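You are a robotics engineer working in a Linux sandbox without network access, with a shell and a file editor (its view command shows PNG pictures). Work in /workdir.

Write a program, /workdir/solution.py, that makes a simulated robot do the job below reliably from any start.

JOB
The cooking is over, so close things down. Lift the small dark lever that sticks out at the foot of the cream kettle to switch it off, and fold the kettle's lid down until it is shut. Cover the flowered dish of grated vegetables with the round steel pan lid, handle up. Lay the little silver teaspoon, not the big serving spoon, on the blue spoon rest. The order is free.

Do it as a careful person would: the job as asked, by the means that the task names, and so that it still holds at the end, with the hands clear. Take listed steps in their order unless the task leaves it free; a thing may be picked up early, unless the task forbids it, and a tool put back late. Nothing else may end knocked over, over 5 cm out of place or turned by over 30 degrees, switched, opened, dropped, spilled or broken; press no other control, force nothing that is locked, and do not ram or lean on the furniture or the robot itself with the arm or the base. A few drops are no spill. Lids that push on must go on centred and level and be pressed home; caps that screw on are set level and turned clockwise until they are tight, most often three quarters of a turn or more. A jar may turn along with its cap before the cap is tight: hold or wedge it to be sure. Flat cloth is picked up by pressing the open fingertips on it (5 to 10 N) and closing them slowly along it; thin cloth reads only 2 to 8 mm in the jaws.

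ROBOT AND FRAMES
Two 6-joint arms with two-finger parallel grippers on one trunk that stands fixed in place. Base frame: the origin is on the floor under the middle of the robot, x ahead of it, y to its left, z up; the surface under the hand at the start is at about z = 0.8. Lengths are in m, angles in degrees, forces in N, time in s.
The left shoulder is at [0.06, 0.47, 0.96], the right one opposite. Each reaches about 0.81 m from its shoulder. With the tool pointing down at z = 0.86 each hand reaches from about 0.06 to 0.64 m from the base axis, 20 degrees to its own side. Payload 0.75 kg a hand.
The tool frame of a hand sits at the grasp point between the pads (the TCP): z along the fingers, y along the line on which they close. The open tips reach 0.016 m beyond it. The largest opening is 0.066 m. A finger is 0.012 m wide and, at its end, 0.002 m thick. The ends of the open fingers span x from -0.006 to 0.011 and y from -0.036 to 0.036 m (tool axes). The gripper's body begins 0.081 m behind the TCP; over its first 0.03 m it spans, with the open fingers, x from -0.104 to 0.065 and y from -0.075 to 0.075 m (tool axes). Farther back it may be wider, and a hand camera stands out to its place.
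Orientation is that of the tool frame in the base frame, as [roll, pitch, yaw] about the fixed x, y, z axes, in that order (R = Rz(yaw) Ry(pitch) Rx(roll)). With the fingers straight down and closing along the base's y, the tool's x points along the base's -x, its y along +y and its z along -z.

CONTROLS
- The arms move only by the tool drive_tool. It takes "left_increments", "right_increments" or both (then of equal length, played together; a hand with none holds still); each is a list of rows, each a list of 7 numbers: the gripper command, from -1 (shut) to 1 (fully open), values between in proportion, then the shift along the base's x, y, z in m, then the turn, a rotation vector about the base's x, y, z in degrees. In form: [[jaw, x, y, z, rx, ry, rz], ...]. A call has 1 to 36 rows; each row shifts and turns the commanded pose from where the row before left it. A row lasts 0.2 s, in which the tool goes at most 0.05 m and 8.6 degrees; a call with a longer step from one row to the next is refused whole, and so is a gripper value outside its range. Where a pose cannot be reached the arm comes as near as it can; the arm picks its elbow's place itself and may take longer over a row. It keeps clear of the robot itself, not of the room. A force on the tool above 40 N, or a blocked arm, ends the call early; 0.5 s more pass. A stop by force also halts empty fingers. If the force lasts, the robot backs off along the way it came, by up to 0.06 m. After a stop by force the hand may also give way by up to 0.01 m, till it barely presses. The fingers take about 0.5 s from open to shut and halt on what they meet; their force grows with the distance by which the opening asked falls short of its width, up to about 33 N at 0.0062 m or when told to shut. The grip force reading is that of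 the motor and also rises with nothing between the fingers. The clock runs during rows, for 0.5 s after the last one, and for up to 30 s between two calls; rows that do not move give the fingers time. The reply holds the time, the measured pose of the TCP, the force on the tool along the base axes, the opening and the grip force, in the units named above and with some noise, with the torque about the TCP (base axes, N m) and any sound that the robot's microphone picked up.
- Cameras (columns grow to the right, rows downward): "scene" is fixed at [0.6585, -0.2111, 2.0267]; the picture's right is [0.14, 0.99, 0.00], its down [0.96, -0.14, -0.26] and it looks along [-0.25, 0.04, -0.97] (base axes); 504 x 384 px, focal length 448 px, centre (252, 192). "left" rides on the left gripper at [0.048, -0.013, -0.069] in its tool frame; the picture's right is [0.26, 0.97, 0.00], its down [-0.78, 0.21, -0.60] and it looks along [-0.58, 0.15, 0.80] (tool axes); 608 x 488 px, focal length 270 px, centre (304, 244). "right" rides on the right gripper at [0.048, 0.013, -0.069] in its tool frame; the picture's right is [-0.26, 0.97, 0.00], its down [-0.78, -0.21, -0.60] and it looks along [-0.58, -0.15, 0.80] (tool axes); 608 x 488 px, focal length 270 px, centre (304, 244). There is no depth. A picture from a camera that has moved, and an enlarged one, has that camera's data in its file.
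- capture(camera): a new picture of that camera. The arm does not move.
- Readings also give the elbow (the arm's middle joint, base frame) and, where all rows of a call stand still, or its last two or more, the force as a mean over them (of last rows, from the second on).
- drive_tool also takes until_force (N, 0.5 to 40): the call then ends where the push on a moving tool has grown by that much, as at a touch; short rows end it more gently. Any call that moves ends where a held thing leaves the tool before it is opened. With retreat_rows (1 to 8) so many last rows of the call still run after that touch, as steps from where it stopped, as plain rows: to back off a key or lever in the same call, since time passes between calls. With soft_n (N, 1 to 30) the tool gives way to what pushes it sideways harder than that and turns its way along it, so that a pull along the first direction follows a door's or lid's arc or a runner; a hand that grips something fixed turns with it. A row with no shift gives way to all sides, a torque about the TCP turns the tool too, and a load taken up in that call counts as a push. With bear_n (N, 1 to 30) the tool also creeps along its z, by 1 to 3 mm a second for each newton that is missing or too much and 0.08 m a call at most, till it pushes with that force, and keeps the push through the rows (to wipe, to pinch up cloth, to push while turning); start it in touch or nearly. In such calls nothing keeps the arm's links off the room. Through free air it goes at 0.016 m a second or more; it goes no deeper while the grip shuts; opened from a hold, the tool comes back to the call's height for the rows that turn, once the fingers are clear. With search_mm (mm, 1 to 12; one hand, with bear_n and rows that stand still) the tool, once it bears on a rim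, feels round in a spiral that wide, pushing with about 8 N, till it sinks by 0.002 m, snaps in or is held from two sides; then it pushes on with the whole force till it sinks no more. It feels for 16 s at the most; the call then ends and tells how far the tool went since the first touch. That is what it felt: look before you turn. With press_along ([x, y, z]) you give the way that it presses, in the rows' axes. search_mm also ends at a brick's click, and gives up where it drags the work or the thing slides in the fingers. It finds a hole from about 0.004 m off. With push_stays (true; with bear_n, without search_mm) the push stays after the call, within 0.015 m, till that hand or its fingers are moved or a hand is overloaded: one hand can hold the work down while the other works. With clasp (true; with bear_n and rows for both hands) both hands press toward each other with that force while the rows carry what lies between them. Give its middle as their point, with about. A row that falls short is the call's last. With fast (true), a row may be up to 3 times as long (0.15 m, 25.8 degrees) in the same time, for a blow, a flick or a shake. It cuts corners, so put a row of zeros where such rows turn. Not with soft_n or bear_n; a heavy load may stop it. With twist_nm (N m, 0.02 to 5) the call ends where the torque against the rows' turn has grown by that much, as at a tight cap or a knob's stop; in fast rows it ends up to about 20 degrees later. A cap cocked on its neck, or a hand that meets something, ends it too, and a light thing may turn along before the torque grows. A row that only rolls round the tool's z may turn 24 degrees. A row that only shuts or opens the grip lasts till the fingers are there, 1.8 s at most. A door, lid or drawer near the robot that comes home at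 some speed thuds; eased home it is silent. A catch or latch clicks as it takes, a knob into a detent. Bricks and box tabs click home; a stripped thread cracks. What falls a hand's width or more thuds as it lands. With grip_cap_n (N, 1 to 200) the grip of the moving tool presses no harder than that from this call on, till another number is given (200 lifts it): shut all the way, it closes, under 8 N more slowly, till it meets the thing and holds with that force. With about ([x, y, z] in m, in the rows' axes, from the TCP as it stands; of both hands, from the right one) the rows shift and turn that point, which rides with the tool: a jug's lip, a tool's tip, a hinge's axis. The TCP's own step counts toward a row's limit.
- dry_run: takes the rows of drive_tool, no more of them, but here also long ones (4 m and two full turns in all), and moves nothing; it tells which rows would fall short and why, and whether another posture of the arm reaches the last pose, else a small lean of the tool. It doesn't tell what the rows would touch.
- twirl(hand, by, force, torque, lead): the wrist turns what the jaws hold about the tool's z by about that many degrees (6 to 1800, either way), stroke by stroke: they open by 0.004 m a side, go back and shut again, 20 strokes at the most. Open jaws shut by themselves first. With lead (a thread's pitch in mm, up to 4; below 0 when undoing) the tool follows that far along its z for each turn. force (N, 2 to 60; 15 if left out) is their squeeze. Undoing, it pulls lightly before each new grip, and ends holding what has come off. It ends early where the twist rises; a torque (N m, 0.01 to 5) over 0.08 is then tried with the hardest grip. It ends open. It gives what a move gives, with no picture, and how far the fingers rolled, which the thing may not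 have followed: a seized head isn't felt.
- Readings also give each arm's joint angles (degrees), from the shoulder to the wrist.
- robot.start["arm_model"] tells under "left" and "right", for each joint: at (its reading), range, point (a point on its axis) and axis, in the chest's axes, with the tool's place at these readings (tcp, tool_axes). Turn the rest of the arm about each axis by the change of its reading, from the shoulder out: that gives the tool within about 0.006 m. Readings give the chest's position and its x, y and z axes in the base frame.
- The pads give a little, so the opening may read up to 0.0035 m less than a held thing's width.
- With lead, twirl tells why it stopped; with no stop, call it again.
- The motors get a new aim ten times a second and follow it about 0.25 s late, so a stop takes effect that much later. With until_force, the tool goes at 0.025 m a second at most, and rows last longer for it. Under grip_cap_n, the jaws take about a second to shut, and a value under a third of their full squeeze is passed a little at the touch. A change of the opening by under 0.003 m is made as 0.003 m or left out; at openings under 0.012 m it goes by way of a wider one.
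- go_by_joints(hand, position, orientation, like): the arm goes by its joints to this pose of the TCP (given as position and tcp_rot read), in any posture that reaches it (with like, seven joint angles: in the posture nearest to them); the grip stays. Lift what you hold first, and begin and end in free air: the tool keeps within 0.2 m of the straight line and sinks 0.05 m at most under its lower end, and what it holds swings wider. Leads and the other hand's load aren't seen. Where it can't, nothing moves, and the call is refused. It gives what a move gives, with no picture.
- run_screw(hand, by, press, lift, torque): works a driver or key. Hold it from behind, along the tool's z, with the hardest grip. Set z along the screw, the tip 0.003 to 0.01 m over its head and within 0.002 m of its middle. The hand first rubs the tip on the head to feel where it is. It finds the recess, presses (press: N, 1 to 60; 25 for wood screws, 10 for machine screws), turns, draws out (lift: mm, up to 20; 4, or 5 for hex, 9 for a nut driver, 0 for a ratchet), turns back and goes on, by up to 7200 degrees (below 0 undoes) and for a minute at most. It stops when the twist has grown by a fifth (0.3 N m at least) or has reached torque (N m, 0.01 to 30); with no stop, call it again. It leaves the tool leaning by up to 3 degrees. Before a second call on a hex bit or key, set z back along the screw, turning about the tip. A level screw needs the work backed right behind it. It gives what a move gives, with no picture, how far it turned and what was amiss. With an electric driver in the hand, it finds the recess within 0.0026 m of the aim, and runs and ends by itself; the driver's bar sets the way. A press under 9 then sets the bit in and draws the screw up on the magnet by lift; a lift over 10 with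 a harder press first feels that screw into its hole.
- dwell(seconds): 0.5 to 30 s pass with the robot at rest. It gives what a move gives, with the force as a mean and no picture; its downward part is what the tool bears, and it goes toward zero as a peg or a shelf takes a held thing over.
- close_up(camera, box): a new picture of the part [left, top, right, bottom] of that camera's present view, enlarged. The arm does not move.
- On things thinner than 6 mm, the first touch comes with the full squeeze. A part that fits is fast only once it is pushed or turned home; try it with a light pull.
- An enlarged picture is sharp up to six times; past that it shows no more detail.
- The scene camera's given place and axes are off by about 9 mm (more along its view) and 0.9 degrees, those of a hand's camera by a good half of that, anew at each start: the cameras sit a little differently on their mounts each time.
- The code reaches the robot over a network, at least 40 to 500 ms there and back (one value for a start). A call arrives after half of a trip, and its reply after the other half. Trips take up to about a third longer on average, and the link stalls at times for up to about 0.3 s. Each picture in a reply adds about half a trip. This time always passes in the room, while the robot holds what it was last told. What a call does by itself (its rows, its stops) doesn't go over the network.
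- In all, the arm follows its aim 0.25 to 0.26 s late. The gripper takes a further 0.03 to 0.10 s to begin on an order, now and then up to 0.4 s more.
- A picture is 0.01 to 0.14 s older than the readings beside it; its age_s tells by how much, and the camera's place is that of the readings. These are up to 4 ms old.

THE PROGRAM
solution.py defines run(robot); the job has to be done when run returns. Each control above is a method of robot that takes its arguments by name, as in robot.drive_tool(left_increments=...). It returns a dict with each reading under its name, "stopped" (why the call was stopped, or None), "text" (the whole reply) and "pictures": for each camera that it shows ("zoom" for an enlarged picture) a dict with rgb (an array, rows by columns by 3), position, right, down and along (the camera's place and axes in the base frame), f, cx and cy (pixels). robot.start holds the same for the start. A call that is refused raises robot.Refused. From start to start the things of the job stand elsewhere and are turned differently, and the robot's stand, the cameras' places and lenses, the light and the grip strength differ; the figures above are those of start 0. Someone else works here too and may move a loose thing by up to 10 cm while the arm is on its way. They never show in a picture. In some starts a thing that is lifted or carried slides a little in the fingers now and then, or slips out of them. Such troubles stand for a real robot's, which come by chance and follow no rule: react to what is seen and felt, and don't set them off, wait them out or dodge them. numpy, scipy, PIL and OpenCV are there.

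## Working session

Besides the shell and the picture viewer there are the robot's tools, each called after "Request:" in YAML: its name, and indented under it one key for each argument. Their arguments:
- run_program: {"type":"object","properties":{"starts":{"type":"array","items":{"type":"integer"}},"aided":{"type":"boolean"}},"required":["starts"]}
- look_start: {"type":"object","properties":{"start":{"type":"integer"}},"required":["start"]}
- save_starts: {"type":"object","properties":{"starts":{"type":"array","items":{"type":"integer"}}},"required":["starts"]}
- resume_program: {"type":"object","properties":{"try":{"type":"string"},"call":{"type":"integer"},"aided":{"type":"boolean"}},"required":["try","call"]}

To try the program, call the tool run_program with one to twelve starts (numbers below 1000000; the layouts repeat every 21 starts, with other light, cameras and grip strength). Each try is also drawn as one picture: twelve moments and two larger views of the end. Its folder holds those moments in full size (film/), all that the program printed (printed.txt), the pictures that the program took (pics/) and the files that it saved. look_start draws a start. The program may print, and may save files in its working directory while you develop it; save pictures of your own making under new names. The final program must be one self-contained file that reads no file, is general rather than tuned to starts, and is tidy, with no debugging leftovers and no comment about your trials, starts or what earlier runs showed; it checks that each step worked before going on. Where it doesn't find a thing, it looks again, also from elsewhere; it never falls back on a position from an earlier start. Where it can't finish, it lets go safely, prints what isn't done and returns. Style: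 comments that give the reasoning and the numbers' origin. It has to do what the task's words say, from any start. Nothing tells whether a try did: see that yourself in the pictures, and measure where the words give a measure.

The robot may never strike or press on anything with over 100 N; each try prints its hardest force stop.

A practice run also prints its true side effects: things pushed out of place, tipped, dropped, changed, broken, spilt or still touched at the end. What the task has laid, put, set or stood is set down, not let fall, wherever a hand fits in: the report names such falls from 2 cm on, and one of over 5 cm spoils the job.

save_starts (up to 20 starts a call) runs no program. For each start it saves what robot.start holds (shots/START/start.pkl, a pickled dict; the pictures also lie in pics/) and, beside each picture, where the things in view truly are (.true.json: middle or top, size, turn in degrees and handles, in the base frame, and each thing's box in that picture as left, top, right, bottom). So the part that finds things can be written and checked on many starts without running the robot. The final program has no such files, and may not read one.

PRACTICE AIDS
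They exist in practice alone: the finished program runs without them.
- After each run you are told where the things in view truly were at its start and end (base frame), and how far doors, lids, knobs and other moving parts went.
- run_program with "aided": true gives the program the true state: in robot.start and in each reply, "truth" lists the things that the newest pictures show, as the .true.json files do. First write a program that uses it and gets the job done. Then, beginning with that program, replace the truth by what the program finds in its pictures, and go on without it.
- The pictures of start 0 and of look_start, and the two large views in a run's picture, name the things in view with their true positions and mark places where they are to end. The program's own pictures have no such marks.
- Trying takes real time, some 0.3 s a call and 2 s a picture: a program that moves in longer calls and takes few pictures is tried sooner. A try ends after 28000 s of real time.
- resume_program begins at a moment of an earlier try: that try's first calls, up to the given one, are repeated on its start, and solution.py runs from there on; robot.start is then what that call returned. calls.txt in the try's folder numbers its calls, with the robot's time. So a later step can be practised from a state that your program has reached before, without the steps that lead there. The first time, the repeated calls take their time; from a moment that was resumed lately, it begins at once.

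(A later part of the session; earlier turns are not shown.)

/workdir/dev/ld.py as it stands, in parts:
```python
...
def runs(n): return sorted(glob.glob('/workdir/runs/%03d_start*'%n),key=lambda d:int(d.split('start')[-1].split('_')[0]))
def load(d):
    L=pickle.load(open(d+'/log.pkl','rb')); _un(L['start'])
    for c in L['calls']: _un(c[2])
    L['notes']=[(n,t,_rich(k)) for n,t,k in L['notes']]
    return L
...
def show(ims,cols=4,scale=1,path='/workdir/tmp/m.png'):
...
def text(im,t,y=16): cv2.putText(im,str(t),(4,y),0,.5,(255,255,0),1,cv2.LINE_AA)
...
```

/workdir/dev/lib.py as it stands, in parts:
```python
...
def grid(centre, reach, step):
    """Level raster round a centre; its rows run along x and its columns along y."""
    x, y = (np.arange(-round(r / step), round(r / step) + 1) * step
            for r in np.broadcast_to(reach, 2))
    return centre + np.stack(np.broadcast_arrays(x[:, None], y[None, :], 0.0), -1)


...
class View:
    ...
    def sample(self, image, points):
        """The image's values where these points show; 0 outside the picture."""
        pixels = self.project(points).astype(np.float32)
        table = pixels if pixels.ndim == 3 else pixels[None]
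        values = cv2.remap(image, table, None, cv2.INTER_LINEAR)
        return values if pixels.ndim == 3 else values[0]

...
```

```bash
cd /workdir && cat dev/src/60_steps.py; cat dev/t_0.py dev/t_drop.py dev/spy.py dev/ld.py tmp/ed.py
```

```text
# ---------------------------------------------------------------- picking up and setting down

def held(name, grip):
    """A thing's solid as seen from the tips, in the tool's axes."""
    return (SOLIDS[name] - grip[:3]) @ hand_axes(grip)


def pick_up(place, name, outline, grip, opening):
    """Come down on a thing, looking at each stage whether it is still there, and grip it."""
    arm, thing = place.arm, place.things[name]
    arm.set_opening(max(opening, 0.03))
    place.travel(backed(thing.pose(grip), 0.05), within=0.003)
    for distance in (0.02, 0.0, None):
        view = place.look()
        seen = outline.fit(view, thing, partly=True)
        mark('pick', name=name, score=seen.score, d=seen.place - thing.place, yaw=seen.yaw - thing.yaw, tip=arm.tip, view=view)  # DEV
        # A thing fits with about 0.8 where it lies, 0.4 in a flat view, bare counter with 0.1.
        if seen.score < 0.25 or gap(seen.place, thing.place) > 0.015:
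            raise Trouble('the %s is no longer where it was' % name)
        if distance is not None:
            if seen.score > 0.65:
                thing = place.things[name] = Sighted(seen.place, seen.yaw)
            if arm.order != opening:
                arm.set_opening(opening)
            # Creeping is for free air; the last stretch is short enough to come out right.
            arm.move(backed(thing.pose(grip), distance), speed=0.04, within=0.0015 if distance else 0.003)
    arm.set_opening(0.0)
    mark('grip', name=name, opening=arm.opening, tip=arm.tip - thing.pose(grip)[:3])  # DEV
    check_hold(place, name)
    place.load, place.way_back = held(name, grip), [arm.pose]


def check_hold(place, name):
    # Empty jaws read 0; the spoon's handle and the lid's strap read 0.005.
    if place.arm.opening < 0.001:
        raise Trouble('the %s is not in the hand' % name)


def set_down(place, seat, opening):
    """Lower the load to a pose and let go.  No creeping here: it would press ever harder."""
    arm = place.arm
    arm.move(seat, speed=0.03)
    if arm.tip[2] > seat[2] + 0.005:
        arm.move(seat)
    mark('down', view=arm.picture(), tip=arm.tip - seat[:3], force=arm.reply['right_contact_force'])  # DEV
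    arm.set_opening(opening)
    place.load, place.way_back = np.zeros((0, 3)), []
    arm.move(backed(arm.pose, 0.045), speed=0.06)


# ---------------------------------------------------------------- the teaspoon

SPOON_OPENING = 0.02
SPOON_CARRY = 0.042          # of its foot over the counter: the rest's rim is 0.028 m high
IN_REST = np.array([0.01, -0.003, 0.011])       # its foot on the rest's floor


def spoon_plans(spoon, rest):
    """(grip, seat) pairs, the plainest first: bowl in bowl, and with an upright hand.

    The grip is at the spoon's balance, where its handle arches 0.01 m off the counter.  The
    hand leans along the spoon, or if need be across it, to keep clear of what stands near.
    """
    leans = [(0, 0)] + [(lean, way) for lean in (12, 24, 35) for way in (0, 180)]
    leans += [(lean, way) for lean in (12, 24, 33, 42) for way in (90, 270, 45, 135, 225, 315)]
    for reverse, (lean, way) in itertools.product((0, 180), leans):
        tip = [0.003, 0, 0.004 + 0.006 * np.sin(np.radians(lean))]
        pairs = [(yaw, wrap(rest.yaw + reverse - spoon.yaw) + more)
                 for yaw in wrap(spoon.yaw, 180) + np.array([-180, 0, 180]) for more in (-360, 0, 360)]
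        for yaw, swing in sorted(pairs, key=lambda p: max(abs(p[0] - 45), abs(p[0] + p[1] - 20))):
            if abs(yaw - 45) < 170 and abs(yaw + swing - 20) < 170:
                yield (hand_pose(tip, yaw - spoon.yaw, lean, way),
                       Sighted(rest.points(IN_REST), spoon.yaw + swing))


def lay_spoon(place):
    arm, spoon, rest = place.arm, place.things['spoon'], place.things['rest']
    obstacles = place.obstacles('spoon'), place.obstacles('spoon', 'rest')

    def rooms(plan):
        for thing, others in zip((spoon, plan[1]), obstacles):
            pose = thing.pose(plan[0])
            yield place.room([backed(pose, 0.05), pose], others, opening=SPOON_OPENING)

    grip, seat = roomiest(spoon_plans(spoon, rest), rooms, 0.01)
    mark('plan', grip=grip, seat=seat)  # DEV
    pick_up(place, 'spoon', SPOON, grip, SPOON_OPENING)
    raised = backed(arm.pose, -SPOON_CARRY / hand_axes(grip)[2, 2])
    place.way_back.insert(0, raised)
    arm.move(raised, speed=0.06)
    check_hold(place, 'spoon')
    mark('lifted', view=arm.picture())  # DEV
    place.travel(shifted(seat.pose(grip), (SPOON_CARRY - IN_REST[2]) * UP), but=['spoon'], speed=0.1, within=0.002)
    check_hold(place, 'spoon')
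    view = place.look()
    seen = REST.fit(view, rest, partly=True)
    mark('rest', score=seen.score, d=seen.place - rest.place, yaw=seen.yaw - rest.yaw, view=view)  # DEV
    if seen.score < 0.5 or gap(seen.place, rest.place) > 0.02:
        raise Trouble('the rest is no longer where it was')
    set_down(place, seat.pose(grip), 0.018)


def spoon_laid(place):
    """The spoon's outline lies within the rest's."""
    if place.missing & {'spoon', 'rest'}:
        return False
    rim = cv2.convexHull(np.float32(place.things['rest'].points(REST.edge)[:, :2]))
    return all(cv2.pointPolygonTest(rim, (x, y), True) > -0.005
               for x, y, _ in place.things['spoon'].points(SPOON.edge))


# ---------------------------------------------------------------- the kettle's lever and lid

LEVER_OPENING = 0.012        # both tips fit under the paddle


def lever_way(lamp, yaw, lean):
    """Poses before the lever, near it, under its paddle, and with the paddle lifted.

    The paddle ends 0.0145 m before the lamp and rises by 0.013 m.  Only the upper corners of
    the tips go under it: any deeper, the fingers' sloping backs would push the kettle.
    """
    return [hand_pose(lamp - back * heading(yaw) + rise * UP, yaw, lean - less)
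            for back, rise, less in ((0.055, 0.03, 12), (0.032, -0.02, 0), (0.014, -0.02, 0), (0.0135, -0.006, 0))]


def lift_lever(place):
    arm, kettle = place.arm, place.things['kettle']
    lamp, others = find_lamp(place.view, kettle), place.obstacles('kettle')
    lamp = kettle.points(LAMP) if lamp is None else lamp
    ahead = wrap(kettle.yaw + LEVER_BEARING - 180)
    yaw, lean = roomiest(((ahead + off, lean) for lean in (50, 42) for off in (0, -12, 12, -25, 25)),
                         lambda way: [place.room(lever_way(lamp, *way), others, opening=LEVER_OPENING)], 0.008)
    mark('plan', yaw=yaw, lean=lean, lamp=lamp - kettle.points(LAMP))  # DEV
    arm.set_opening(FULL_OPENING)
    place.travel(lever_way(lamp, yaw, lean)[0], within=0.003)
    view = place.look()
    seen = find_lamp(view, kettle)
    if seen is not None:
        # The view from above tells best how far off the lamp is, this one its side and height.
        ray = seen - view.place
        seen = view.place + ray * gap(lamp, view.place) / gap(seen, view.place)
        mark('seen', d=seen - lamp)  # DEV
        lamp = seen
    elif place.lever_lifted:
        return
    # If the paddle slid off the tips before, they go 0.002 m deeper each time.
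    before, near, under, lifted = lever_way(lamp + 0.002 * place.attempt * heading(yaw), yaw, lean)
    arm.set_opening(LEVER_OPENING)
    arm.move(near, speed=0.06, within=0.0015)
    try:
        arm.move(under, speed=0.03)
        mark('under', tip=(arm.tip - lamp) @ turn(np.radians(yaw) * UP))  # DEV
        for _ in range(3):
            arm.move(lifted, speed=0.02)
            mark('up', tip=(arm.tip - lamp) @ turn(np.radians(yaw) * UP), heard=arm.reply.get('heard'))  # DEV
            if 'click' in str(arm.reply.get('heard')):
                break
    finally:
        # The way out is level, whatever happened: going up would tip the kettle.
        arm.move(shifted(arm.pose, -0.03 * heading(yaw) - 0.002 * UP), before, speed=0.06)
    arm.set_opening(FULL_OPENING)
    if find_lamp(place.look(), kettle) is not None:
        raise Trouble('the lamp still shines')
    place.lever_lifted = True


def lever_off(place):
    return place.lever_lifted and find_lamp(place.view, place.things['kettle']) is None


def flap_way(kettle, yaw, lean):
    """The tips' way behind the lid as it folds down: beside its knob, which would catch them."""
    def at(angle, off):
        return Sighted(kettle.place, wrap(kettle.yaw)).pose(
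            hand_pose(swung(np.array([0.012, 0.032, 0.223 + off]), angle), yaw, lean))

    angles = np.linspace(WIDE_OPEN, 0, 7)
    return [at(angles[0], 0.04)] + [at(angle, 0) for angle in angles] + [at(0, 0.04)]


def fold_flap(place):
    arm, kettle, others = place.arm, place.things['kettle'], place.obstacles('kettle')
    hand = roomiest(itertools.product((-20, -35, 0), (45, 55, 62, 70)),
                    lambda hand: [place.room(flap_way(kettle, *hand), others, opening=0.004)], ROOMY)
    mark('plan', hand=hand)  # DEV
    way = flap_way(kettle, *hand)
    arm.set_opening(0.004)
    place.travel(way[0], within=0.003)
    arm.move(*way[1:-1], speed=0.05)
    mark('pressed', tip=arm.tip - way[-2][:3], heard=arm.reply.get('heard'))  # DEV
    arm.move(way[-1], speed=0.06)
    place.flap_pushed = True


def flap_shut(place):
    return 'kettle' not in place.missing and not place.things['kettle'].is_open


# ---------------------------------------------------------------- the pan lid

LID_OPENING = 0.045
LID_CARRY = 0.07             # of its rim over the counter: the dish is 0.05 m high


def lid_grips(lid, shoulder):
    """Grips on the middle of the strap, over the lid's balance, leaning along the strap."""
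    outward = bearing(lid.place - shoulder)
    yaw = outward + wrap(lid.yaw - outward, 180) - lid.yaw
    askew = wrap(outward - lid.yaw - yaw)
    for way, lean in itertools.product(yaw + np.array([0, 10, askew / 2, askew]), (38, 45, 30, 52, 58, 20, 0)):
        fingers_way = hand_axes(hand_pose(UP, yaw, lean, way))[:, 2]
        yield hand_pose(0.031 * UP + 0.011 * fingers_way, yaw, lean, way)


def lid_lifts(lid, grip):
    """Ways to lift the lid: it first slides out from under what may hang over it."""
    start = shifted(lid.pose(grip), 0.003 * UP)
    for distance in (0, 0.02, 0.035, 0.05, 0.07, 0.09):
        for way in range(0, 360, 20) if distance else [0]:
            slid = shifted(start, distance * heading(way))
            yield [slid, shifted(slid, (TOP + LID_CARRY - 0.003 - lid.place[2]) * UP)]


def over(lid, grip, centre, swing=0):
    """The hand's pose that carries the lid over a place, turned by 'swing'."""
    return Sighted(at_height(centre, TOP + LID_CARRY), lid.yaw + swing).pose(grip)


def lid_plan(place):
    """(grip, swing on the way, pose after sliding, pose after lifting)."""
    lid, dish = place.things['lid'], place.things['dish']
    others, but_dish, nothing = place.obstacles('lid'), place.obstacles('lid', 'dish'), place.obstacles(*place.things)
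    grips = list(lid_grips(lid, place.arm.chain.shoulder))

    @functools.lru_cache(None)
    def approach(which):
        pose = lid.pose(grips[which])
        return place.room([backed(pose, 0.05), pose], others, opening=LID_OPENING)

    def grip_rooms(option):
        which, swing = option
        goal = over(lid, grips[which], dish.place, swing)
        # The hand's camera must stay over the dish's rim, 0.005 m above the lid's foot.
        yield ((GRIPPER - TIP) @ hand_axes(goal)[2]).min() + grips[which][2] - 0.005
        yield approach(which)
        yield place.room([goal, shifted(goal, (ON_DISH - LID_CARRY) * UP)], but_dish, opening=LID_OPENING)
        yield place.room([over(lid, grips[which], lid.place), goal], nothing, opening=0.005)

    which, swing = roomiest(itertools.product(range(len(grips)), (0, -20, 20, -40, 40, -60, 60)), grip_rooms, 0.018)
    grip = grips[which]
    hand = dict(opening=0.005, load=held('lid', grip))
    slid, raised = roomiest(lid_lifts(lid, grip), lambda lift: [place.room(lift, others, **hand)], 0.02)
    return grip, swing, slid, raised


def cover_dish(place):
    arm, lid, dish = place.arm, place.things['lid'], place.things['dish']
    grip, swing, slid, raised = lid_plan(place)
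    mark('plan', grip=grip, swing=swing, slide=(slid - lid.pose(grip))[:3])  # DEV
    pick_up(place, 'lid', LID, grip, LID_OPENING)
    arm.move(shifted(arm.pose, 0.003 * UP), slid, speed=0.04)
    place.way_back = [raised, slid]
    arm.move(raised, speed=0.06)
    for _ in range(4):
        check_hold(place, 'lid')
        goal = over(lid, grip, dish.place, swing)
        place.travel(goal, but=['lid', 'dish'], speed=0.1, within=0.003)
        foot = arm.tip - goal[:3] + at_height(dish.place, TOP + LID_CARRY)
        view = place.from_above(dish.place + ON_DISH * UP, 0.17)
        seen = find_grooves(view, foot, 0.025)
        slip = np.zeros(3) if seen is None else seen.place - foot
        mark('over', above=copy.deepcopy(view), view=arm.picture(), slip=slip, seen=seen, opening=arm.opening)  # DEV
        blank(view, view.free, circle(foot + slip + 0.005 * UP, LID_RADIUS + 0.004))
        found = DISH.search(view, dish.place, 0.11, 3, partly=True)[0]
        mark('dish', found=found, d=found.place - dish.place)  # DEV
        if found.score < 0.6 or gap(found.place, dish.place) < 0.01:
            break
        dish = place.things['dish'] = found
    else:
        raise Trouble('the dish does not stay put')
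    check_hold(place, 'lid')
    if gap(slip, np.zeros(3)) > 0.003:
        arm.move(shifted(goal, -slip), speed=0.04, within=0.002)
    set_down(place, shifted(goal, (ON_DISH - LID_CARRY) * UP - slip), LID_OPENING)


def dish_covered(place):
    if place.missing & {'lid', 'dish'}:
        return False
    return gap(place.things['lid'].place, place.things['dish'].place) < 0.01


# ---------------------------------------------------------------- the whole job

# What is to hold at the end, its check, the step for it and the things that this needs.
# The spoon goes first, as it may lie in the way to the lever.  The lever goes before the
# kettle's lid, as the shut kettle would come to the boil and switch itself off.
Step = collections.namedtuple('Step', 'aim done act needs')
STEPS = (Step('the teaspoon on the rest', spoon_laid, lay_spoon, frozenset({'spoon', 'rest'})),
         Step('the kettle switched off', lever_off, lift_lever, frozenset({'kettle'})),
         Step("the kettle's lid shut", flap_shut, fold_flap, frozenset({'kettle'})),
         Step('the dish covered', dish_covered, cover_dish, frozenset({'lid', 'dish'})))
TRIES = 6


def let_go(place):
    """After trouble: put back what is still held, or else draw the hand off what it has lost."""
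    arm = place.arm
    if place.way_back and arm.opening > 0.001:
        above, seat = place.way_back[0], place.way_back[-1]
        try:
            place.travel(above, but=['spoon', 'lid'], speed=0.1)
            set_down(place, seat, SPOON_OPENING)
        except Trouble:
            # No way back: down till it touches, here.  15 N is clear of the joints' friction.
            with contextlib.suppress(Trouble):
                arm.drive([[-1, 0, 0, min(seat[2] - arm.tip[2], 0) / 12, 0, 0, 0]] * 12, until_force=15)
            arm.set_opening(SPOON_OPENING)
    place.load, place.way_back = np.zeros((0, 3)), []
    away = backed(arm.pose, 0.04)
    if place.room([away], place.obstacles('spoon', 'lid')) > 0.005:
        with contextlib.suppress(Trouble):
            arm.move(away, speed=0.06)


def stand_aside(place):
    """Clear the view; where there is no roomy way, first rise and draw in toward the shoulder."""
    arm = place.arm
    for _ in range(3):
        if place.visit(ASIDE):
            return
        inward = heading(bearing(arm.chain.shoulder - arm.tip))
        arm.move(shifted(arm.pose, 0.03 * UP + 0.02 * inward), speed=0.04)
    raise Trouble('the hand finds no way aside')


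def work(place):
    """Do the first step that is not done, look at the outcome, and so on."""
    tries = collections.Counter()
    # The hand starts higher than all on the counter, and is clear of it before it sinks.
    place.arm.move(hand_pose([0.27, -0.45, 1.1], 0), ASIDE, speed=0.2)
    place.survey()
    place.calibrate()
    while True:
        place.seek()
        doable = [step for step in STEPS if not step.done(place) and tries[step] < TRIES]
        if not doable:
            return
        step = doable[0]
        place.attempt = tries[step]
        tries[step] += 1
        mark('step', aim=step.aim)  # DEV
        if step.needs & place.missing:
            print('%s: not found: %s' % (step.aim, ', '.join(sorted(step.needs & place.missing))))
            tries[step] += 2                 # each search is long, and much like the one before
        else:
            try:
                step.act(place)
            except Trouble as trouble:
                print('%s: %s' % (step.aim, trouble))
                mark('trouble', t=str(trouble)[:90])  # DEV
                let_go(place)
        stand_aside(place)
        place.survey()


def run(robot):
    place = Workplace(robot)
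    try:
        work(place)
    except Trouble as trouble:
        print('Giving up:', trouble)
    for step in STEPS:
        if step.needs & place.missing or not step.done(place):
            print('Not done:', step.aim)

STEPS = (STEPS[0], STEPS[3])
TRIES = 3
_travel = Workplace.travel
_dropped = set()
def _drop_travel(self, goal, but=(), **k):
    name = but[0] if but and len(self.load) else None
    if name and name not in _dropped:
        _dropped.add(name)
        rng = np.random.default_rng(int(1e4 * abs(self.things['lid'].place[0])) + len(name))
        rows = between([self.arm.pose] + self.way(self.arm.pose, goal, self.obstacles(*but)), 0.02)
        left = rng.uniform(0.02, 0.15) if name == 'lid' else rng.uniform(0.0, 0.09)
        j = int(np.argmin(np.abs(np.linalg.norm((rows - goal)[:, :2], axis=1) - left)))
        self.arm.move(*rows[:j + 1][::-1][::6][::-1], speed=0.1)
        self.arm.set_opening(0.02); self.arm.set_opening(0.0)
        raise Trouble('dropped on purpose %.3f short' % left)
    _travel(self, goal, but, **k)
Workplace.travel = _drop_travel

import pickle as _pk, traceback as _tb, time as _time
LOG={'calls':[],'notes':[]}
def _strip(r):
    r=dict(r)
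    if r.get('pictures'): r['pictures']={k:{a:(b if a!='rgb' else cv2.imencode('.png',b)[1]) for a,b in p.items()} for k,p in r['pictures'].items()}
    return r
def _flat(v):
    if isinstance(v,View): return v.__dict__|{'_view':1,'rgb':cv2.imencode('.png',v.rgb.clip(0,255).astype(np.uint8))[1],'free':cv2.imencode('.png',v.free.astype(np.uint8))[1]}
    if isinstance(v,Sighted): return dict(v.__dict__,_sighted=1)
    if isinstance(v,dict): return {a:_flat(b) for a,b in v.items()}
    return v
def mark(tag,**k): LOG['notes'].append((len(LOG['calls']),tag,_flat(k)))
class Spy:
    def __init__(s,r): s._r=r; s.start=r.start; s.Refused=r.Refused; s.truth={}; s._t(r.start); LOG['start']=_strip(r.start)
    def _t(s,r):
        for t in r.get('truth') or []: s.truth[t['name']]=t
    def __getattr__(s,n):
        f=getattr(s._r,n)
        def g(**k):
            try: r=f(**k)
            except s.Refused as e:
                LOG['calls'].append((n,k,{'refused':str(e)})); raise
            s._t(r); LOG['calls'].append((n,k,_strip(r))); return r
        return g
_run=run
def run(robot):
    t=_time.process_time()
    try: _run(Spy(robot))
    except Exception: print(_tb.format_exc()[-1500:])
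    print('calls',len(LOG['calls']),'pics',sum(c[0] in('capture','close_up') for c in LOG['calls']),'cpu %.0f'%(_time.process_time()-t))
    _pk.dump(LOG,open('log.pkl','wb'))
import pickle,cv2,glob,sys,time,numpy as np
sys.path.insert(0,'/workdir/dev')
from lib import *
import lib; lib.mark=lambda *a,**k:None
np.set_printoptions(precision=4,suppress=True,linewidth=200)
def _un(r):
    for p in (r.get('pictures') or {}).values():
        if p['rgb'].ndim<3: p['rgb']=cv2.imdecode(p['rgb'],1)
    return r
def _rich(v):
    if not isinstance(v,dict): return v
    if '_view' in v: return asview(v|{'rgb':cv2.imdecode(v['rgb'],1),'free':cv2.imdecode(v['free'],0)})
    if '_sighted' in v: s=Sighted([0,0,0]); s.__dict__.update(v); 'open_by' in v and setattr(s,'is_open',v['open_by']>0); return s
    return {a:_rich(b) for a,b in v.items()}
def brief(v):
    if isinstance(v,float): return '%.4g'%v
    if isinstance(v,Sighted): return '(%.3f %.3f %.3f y%.0f s%.2f%s)'%(*v.place,v.yaw,v.score,' o%d'%v.is_open if hasattr(v,'is_open') else '')
    if isinstance(v,dict): return ' '.join('%s=%s'%(a,brief(b)) for a,b in v.items() if not isinstance(b,View))
    if isinstance(v,np.ndarray): return np.array2string(v,precision=3,separator=',').replace('\n','').replace(' ','')
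    return str(v)
def notes(L,*tags):
    for n,t,k in L['notes']:
        if not tags or t in tags: print(n,t,brief(k))
def runs(n): return sorted(glob.glob('/workdir/runs/%03d_start*'%n),key=lambda d:int(d.split('start')[-1].split('_')[0]))
def load(d):
    L=pickle.load(open(d+'/log.pkl','rb')); _un(L['start'])
    for c in L['calls']: _un(c[2])
    L['notes']=[(n,t,_rich(k)) for n,t,k in L['notes']]
    return L
def pic(r): return list(r['pictures'].values())[0]
def show(ims,cols=4,scale=1,path='/workdir/tmp/m.png'):
    out=[]
    for im in ims:
        im=np.asarray(im,np.float32)
        if im.ndim==2: im=np.dstack([im]*3)
        out.append(cv2.resize(np.clip(im,0,255).astype(np.uint8),None,fx=scale,fy=scale,interpolation=cv2.INTER_AREA if scale<1 else cv2.INTER_CUBIC))
    h=max(i.shape[0] for i in out); w=max(i.shape[1] for i in out)
    W=np.zeros((h*((len(out)+cols-1)//cols),w*cols,3),np.uint8)
    for k,i in enumerate(out): W[h*(k//cols):h*(k//cols)+i.shape[0],w*(k%cols):w*(k%cols)+i.shape[1]]=i
    cv2.imwrite(path,W[...,::-1])
def dots(im,uv,col=(0,255,0),r=1):
    for u in np.reshape(uv,(-1,2)):
        if np.abs(u).max()<5000: cv2.circle(im,(int(round(u[0]*8)),int(round(u[1]*8))),int(r*8),col,-1,cv2.LINE_AA,3)
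def text(im,t,y=16): cv2.putText(im,str(t),(4,y),0,.5,(255,255,0),1,cv2.LINE_AA)
def u8(v): return np.ascontiguousarray(v.rgb.astype(np.uint8))
def asview(d):
    v=View.__new__(View); v.__dict__.update(d); v.rgb=v.rgb.astype(np.float32); v.free=v.free.astype(np.float32); return v
def data(d):
    L=pickle.load(open(d+'/log.pkl','rb')); D={'dir':d,'L':L}
    for n,tag,k in L['notes']:
        if tag=='survey': D['survey']=asview(k['view'])
        if tag=='zoom': D['z '+k['name']]=asview(k['view'])
        if tag=='look': D[k['name']]=asview(k['view']); D['n '+k['name']]=k
        if tag=='end': D.update(k)
    D['truth0']={t['name']:t for t in L['start']['truth']}
    return D
DS=sorted(glob.glob('/workdir/runs/00[89]_start*'),key=lambda d:int(d.split('start')[-1]))
class Fake:
    def __init__(s,start): s.start=start
def offline(L,k=0,errors=None):
    """Workplace as after the k-th survey of a log"""
    w=Workplace(Fake(L['start'])); n,_,S=[x for x in L['notes'] if x[1]=='survey'][k]
    w.things=dict(S['things']); w.clutter=find_clutter(S['view'],w.solids('stirrer')); w.view=S['view']
    r=[c[2] for c in L['calls'][:n] if c[0]=='drive_tool'][-1]; w.arm.note(r); w.missing=set()
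    e=[x[2]['errors'] for x in L['notes'] if 'errors' in x[2]]
    if e: w.arm.errors=e[-1]
    return w,S['view']
def nearest(w,pose,opening,load=np.zeros((0,3)),but=()):
    P=pose[:3]+np.vstack([hand_solid(opening),load])@hand_axes(pose).T; out={}
    G={'stand':STAND,'clutter':w.clutter}
    for n in w.things:
        if n not in but: G[n]=np.vstack(w.solids(*[m for m in w.things if m!=n]))
    for n,g in G.items():
        d,i=cKDTree(g).query(P); j=d.argmin()
        if d[j]<.04: out[n]=(round(d[j]*1e3),tuple((g[i[j]]).round(3)))
    j=w.arm.route([pose])
    return out,(np.degrees(j[-1]).round().astype(int) if j else None)
def sub(f,a,b,n=1):
    f='/workdir/dev/src/'+f; s=open(f).read(); assert s.count(a)>=1,(f,a); open(f,'w').write(s.replace(a,b) if n==0 else s.replace(a,b,n))
def span(f,a,b,new):
    f='/workdir/dev/src/'+f; s=open(f).read(); i=s.index(a); j=s.index(b,i) if b else len(s); open(f,'w').write(s[:i]+new+s[j:])
```

```bash
cd /workdir && cat > tmp/a1.py <<'E'
import sys; sys.path.insert(0,'dev')
from ld import *
ims=[]
for d in runs(14):
    L=load(d); S=[k for n,t,k in L['notes'] if t=='survey']
    print(d,len(S),[k['t'] for n,t,k in L['notes'] if t=='trouble'])
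    v=S[-1]['view']; c=S[0]['things']['dish'].place+[.08,0,0]
    g=grid(c,.2,.001); im=np.ascontiguousarray(v.sample(v.rgb,g).astype(np.uint8)); text(im,d[-7:]); ims.append(im)
show(ims,4)
for n in (12,13):
  mx=[]
  for d in runs(n):
    L=pickle.load(open(d+'/log.pkl','rb'))
    J=np.array([c[2]['right_joint angles'] for c in L['calls'] if c[0]=='drive_tool' and 'refused' not in c[2]])
    mx.append(J[:,3].max())
  print(mx)
print(L['start']['arm_model']['right']['range'])
E
python3 tmp/a1.py
```

```text
/workdir/runs/014_start2 7 ['dropped on purpose 0.039 short', 'the arm fell short', 'the arm fell short', 'stopped in row 5 (right hand): the held thing left the tool', 'dropped on purpose 0.107 short']
/workdir/runs/014_start4 4 ['dropped on purpose 0.029 short', 'dropped on purpose 0.097 short']
/workdir/runs/014_start15 4 ['dropped on purpose 0.022 short', 'dropped on purpose 0.123 short']
/workdir/runs/014_start16 6 ['dropped on purpose 0.087 short', 'dropped on purpose 0.067 short', 'the hand finds no room', 'the hand finds no room']
/workdir/runs/014_start17 6 ['dropped on purpose 0.026 short', 'the hand finds no room', 'the hand finds no room', 'dropped on purpose 0.082 short']
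/workdir/runs/014_start20 6 ['dropped on purpose 0.048 short', 'the lid is no longer where it was', 'dropped on purpose 0.035 short', 'the hand finds no room']
/workdir/runs/014_start21 4 ['dropped on purpose 0.042 short', 'dropped on purpose 0.081 short']
/workdir/runs/014_start26 5 ['dropped on purpose 0.043 short', 'the hand finds no room', 'the rest is no longer where it was', 'dropped on purpose 0.067 short']
[np.float64(128.6), np.float64(136.6), np.float64(127.9), np.float64(137.5), np.float64(141.0), np.float64(128.5)]
[np.float64(144.7), np.float64(127.6), np.float64(128.1), np.float64(128.0), np.float64(134.2), np.float64(134.0), np.float64(128.3), np.float64(127.7), np.float64(136.2), np.float64(127.9), np.float64(140.6), np.float64(133.4)]
[[-175.0, 175.0], [-104.0, 70.0], [0.0, 0.0], [2.0, 178.0], [-175.0, 175.0], [-105.0, 126.0], [-175.0, 175.0]]
```

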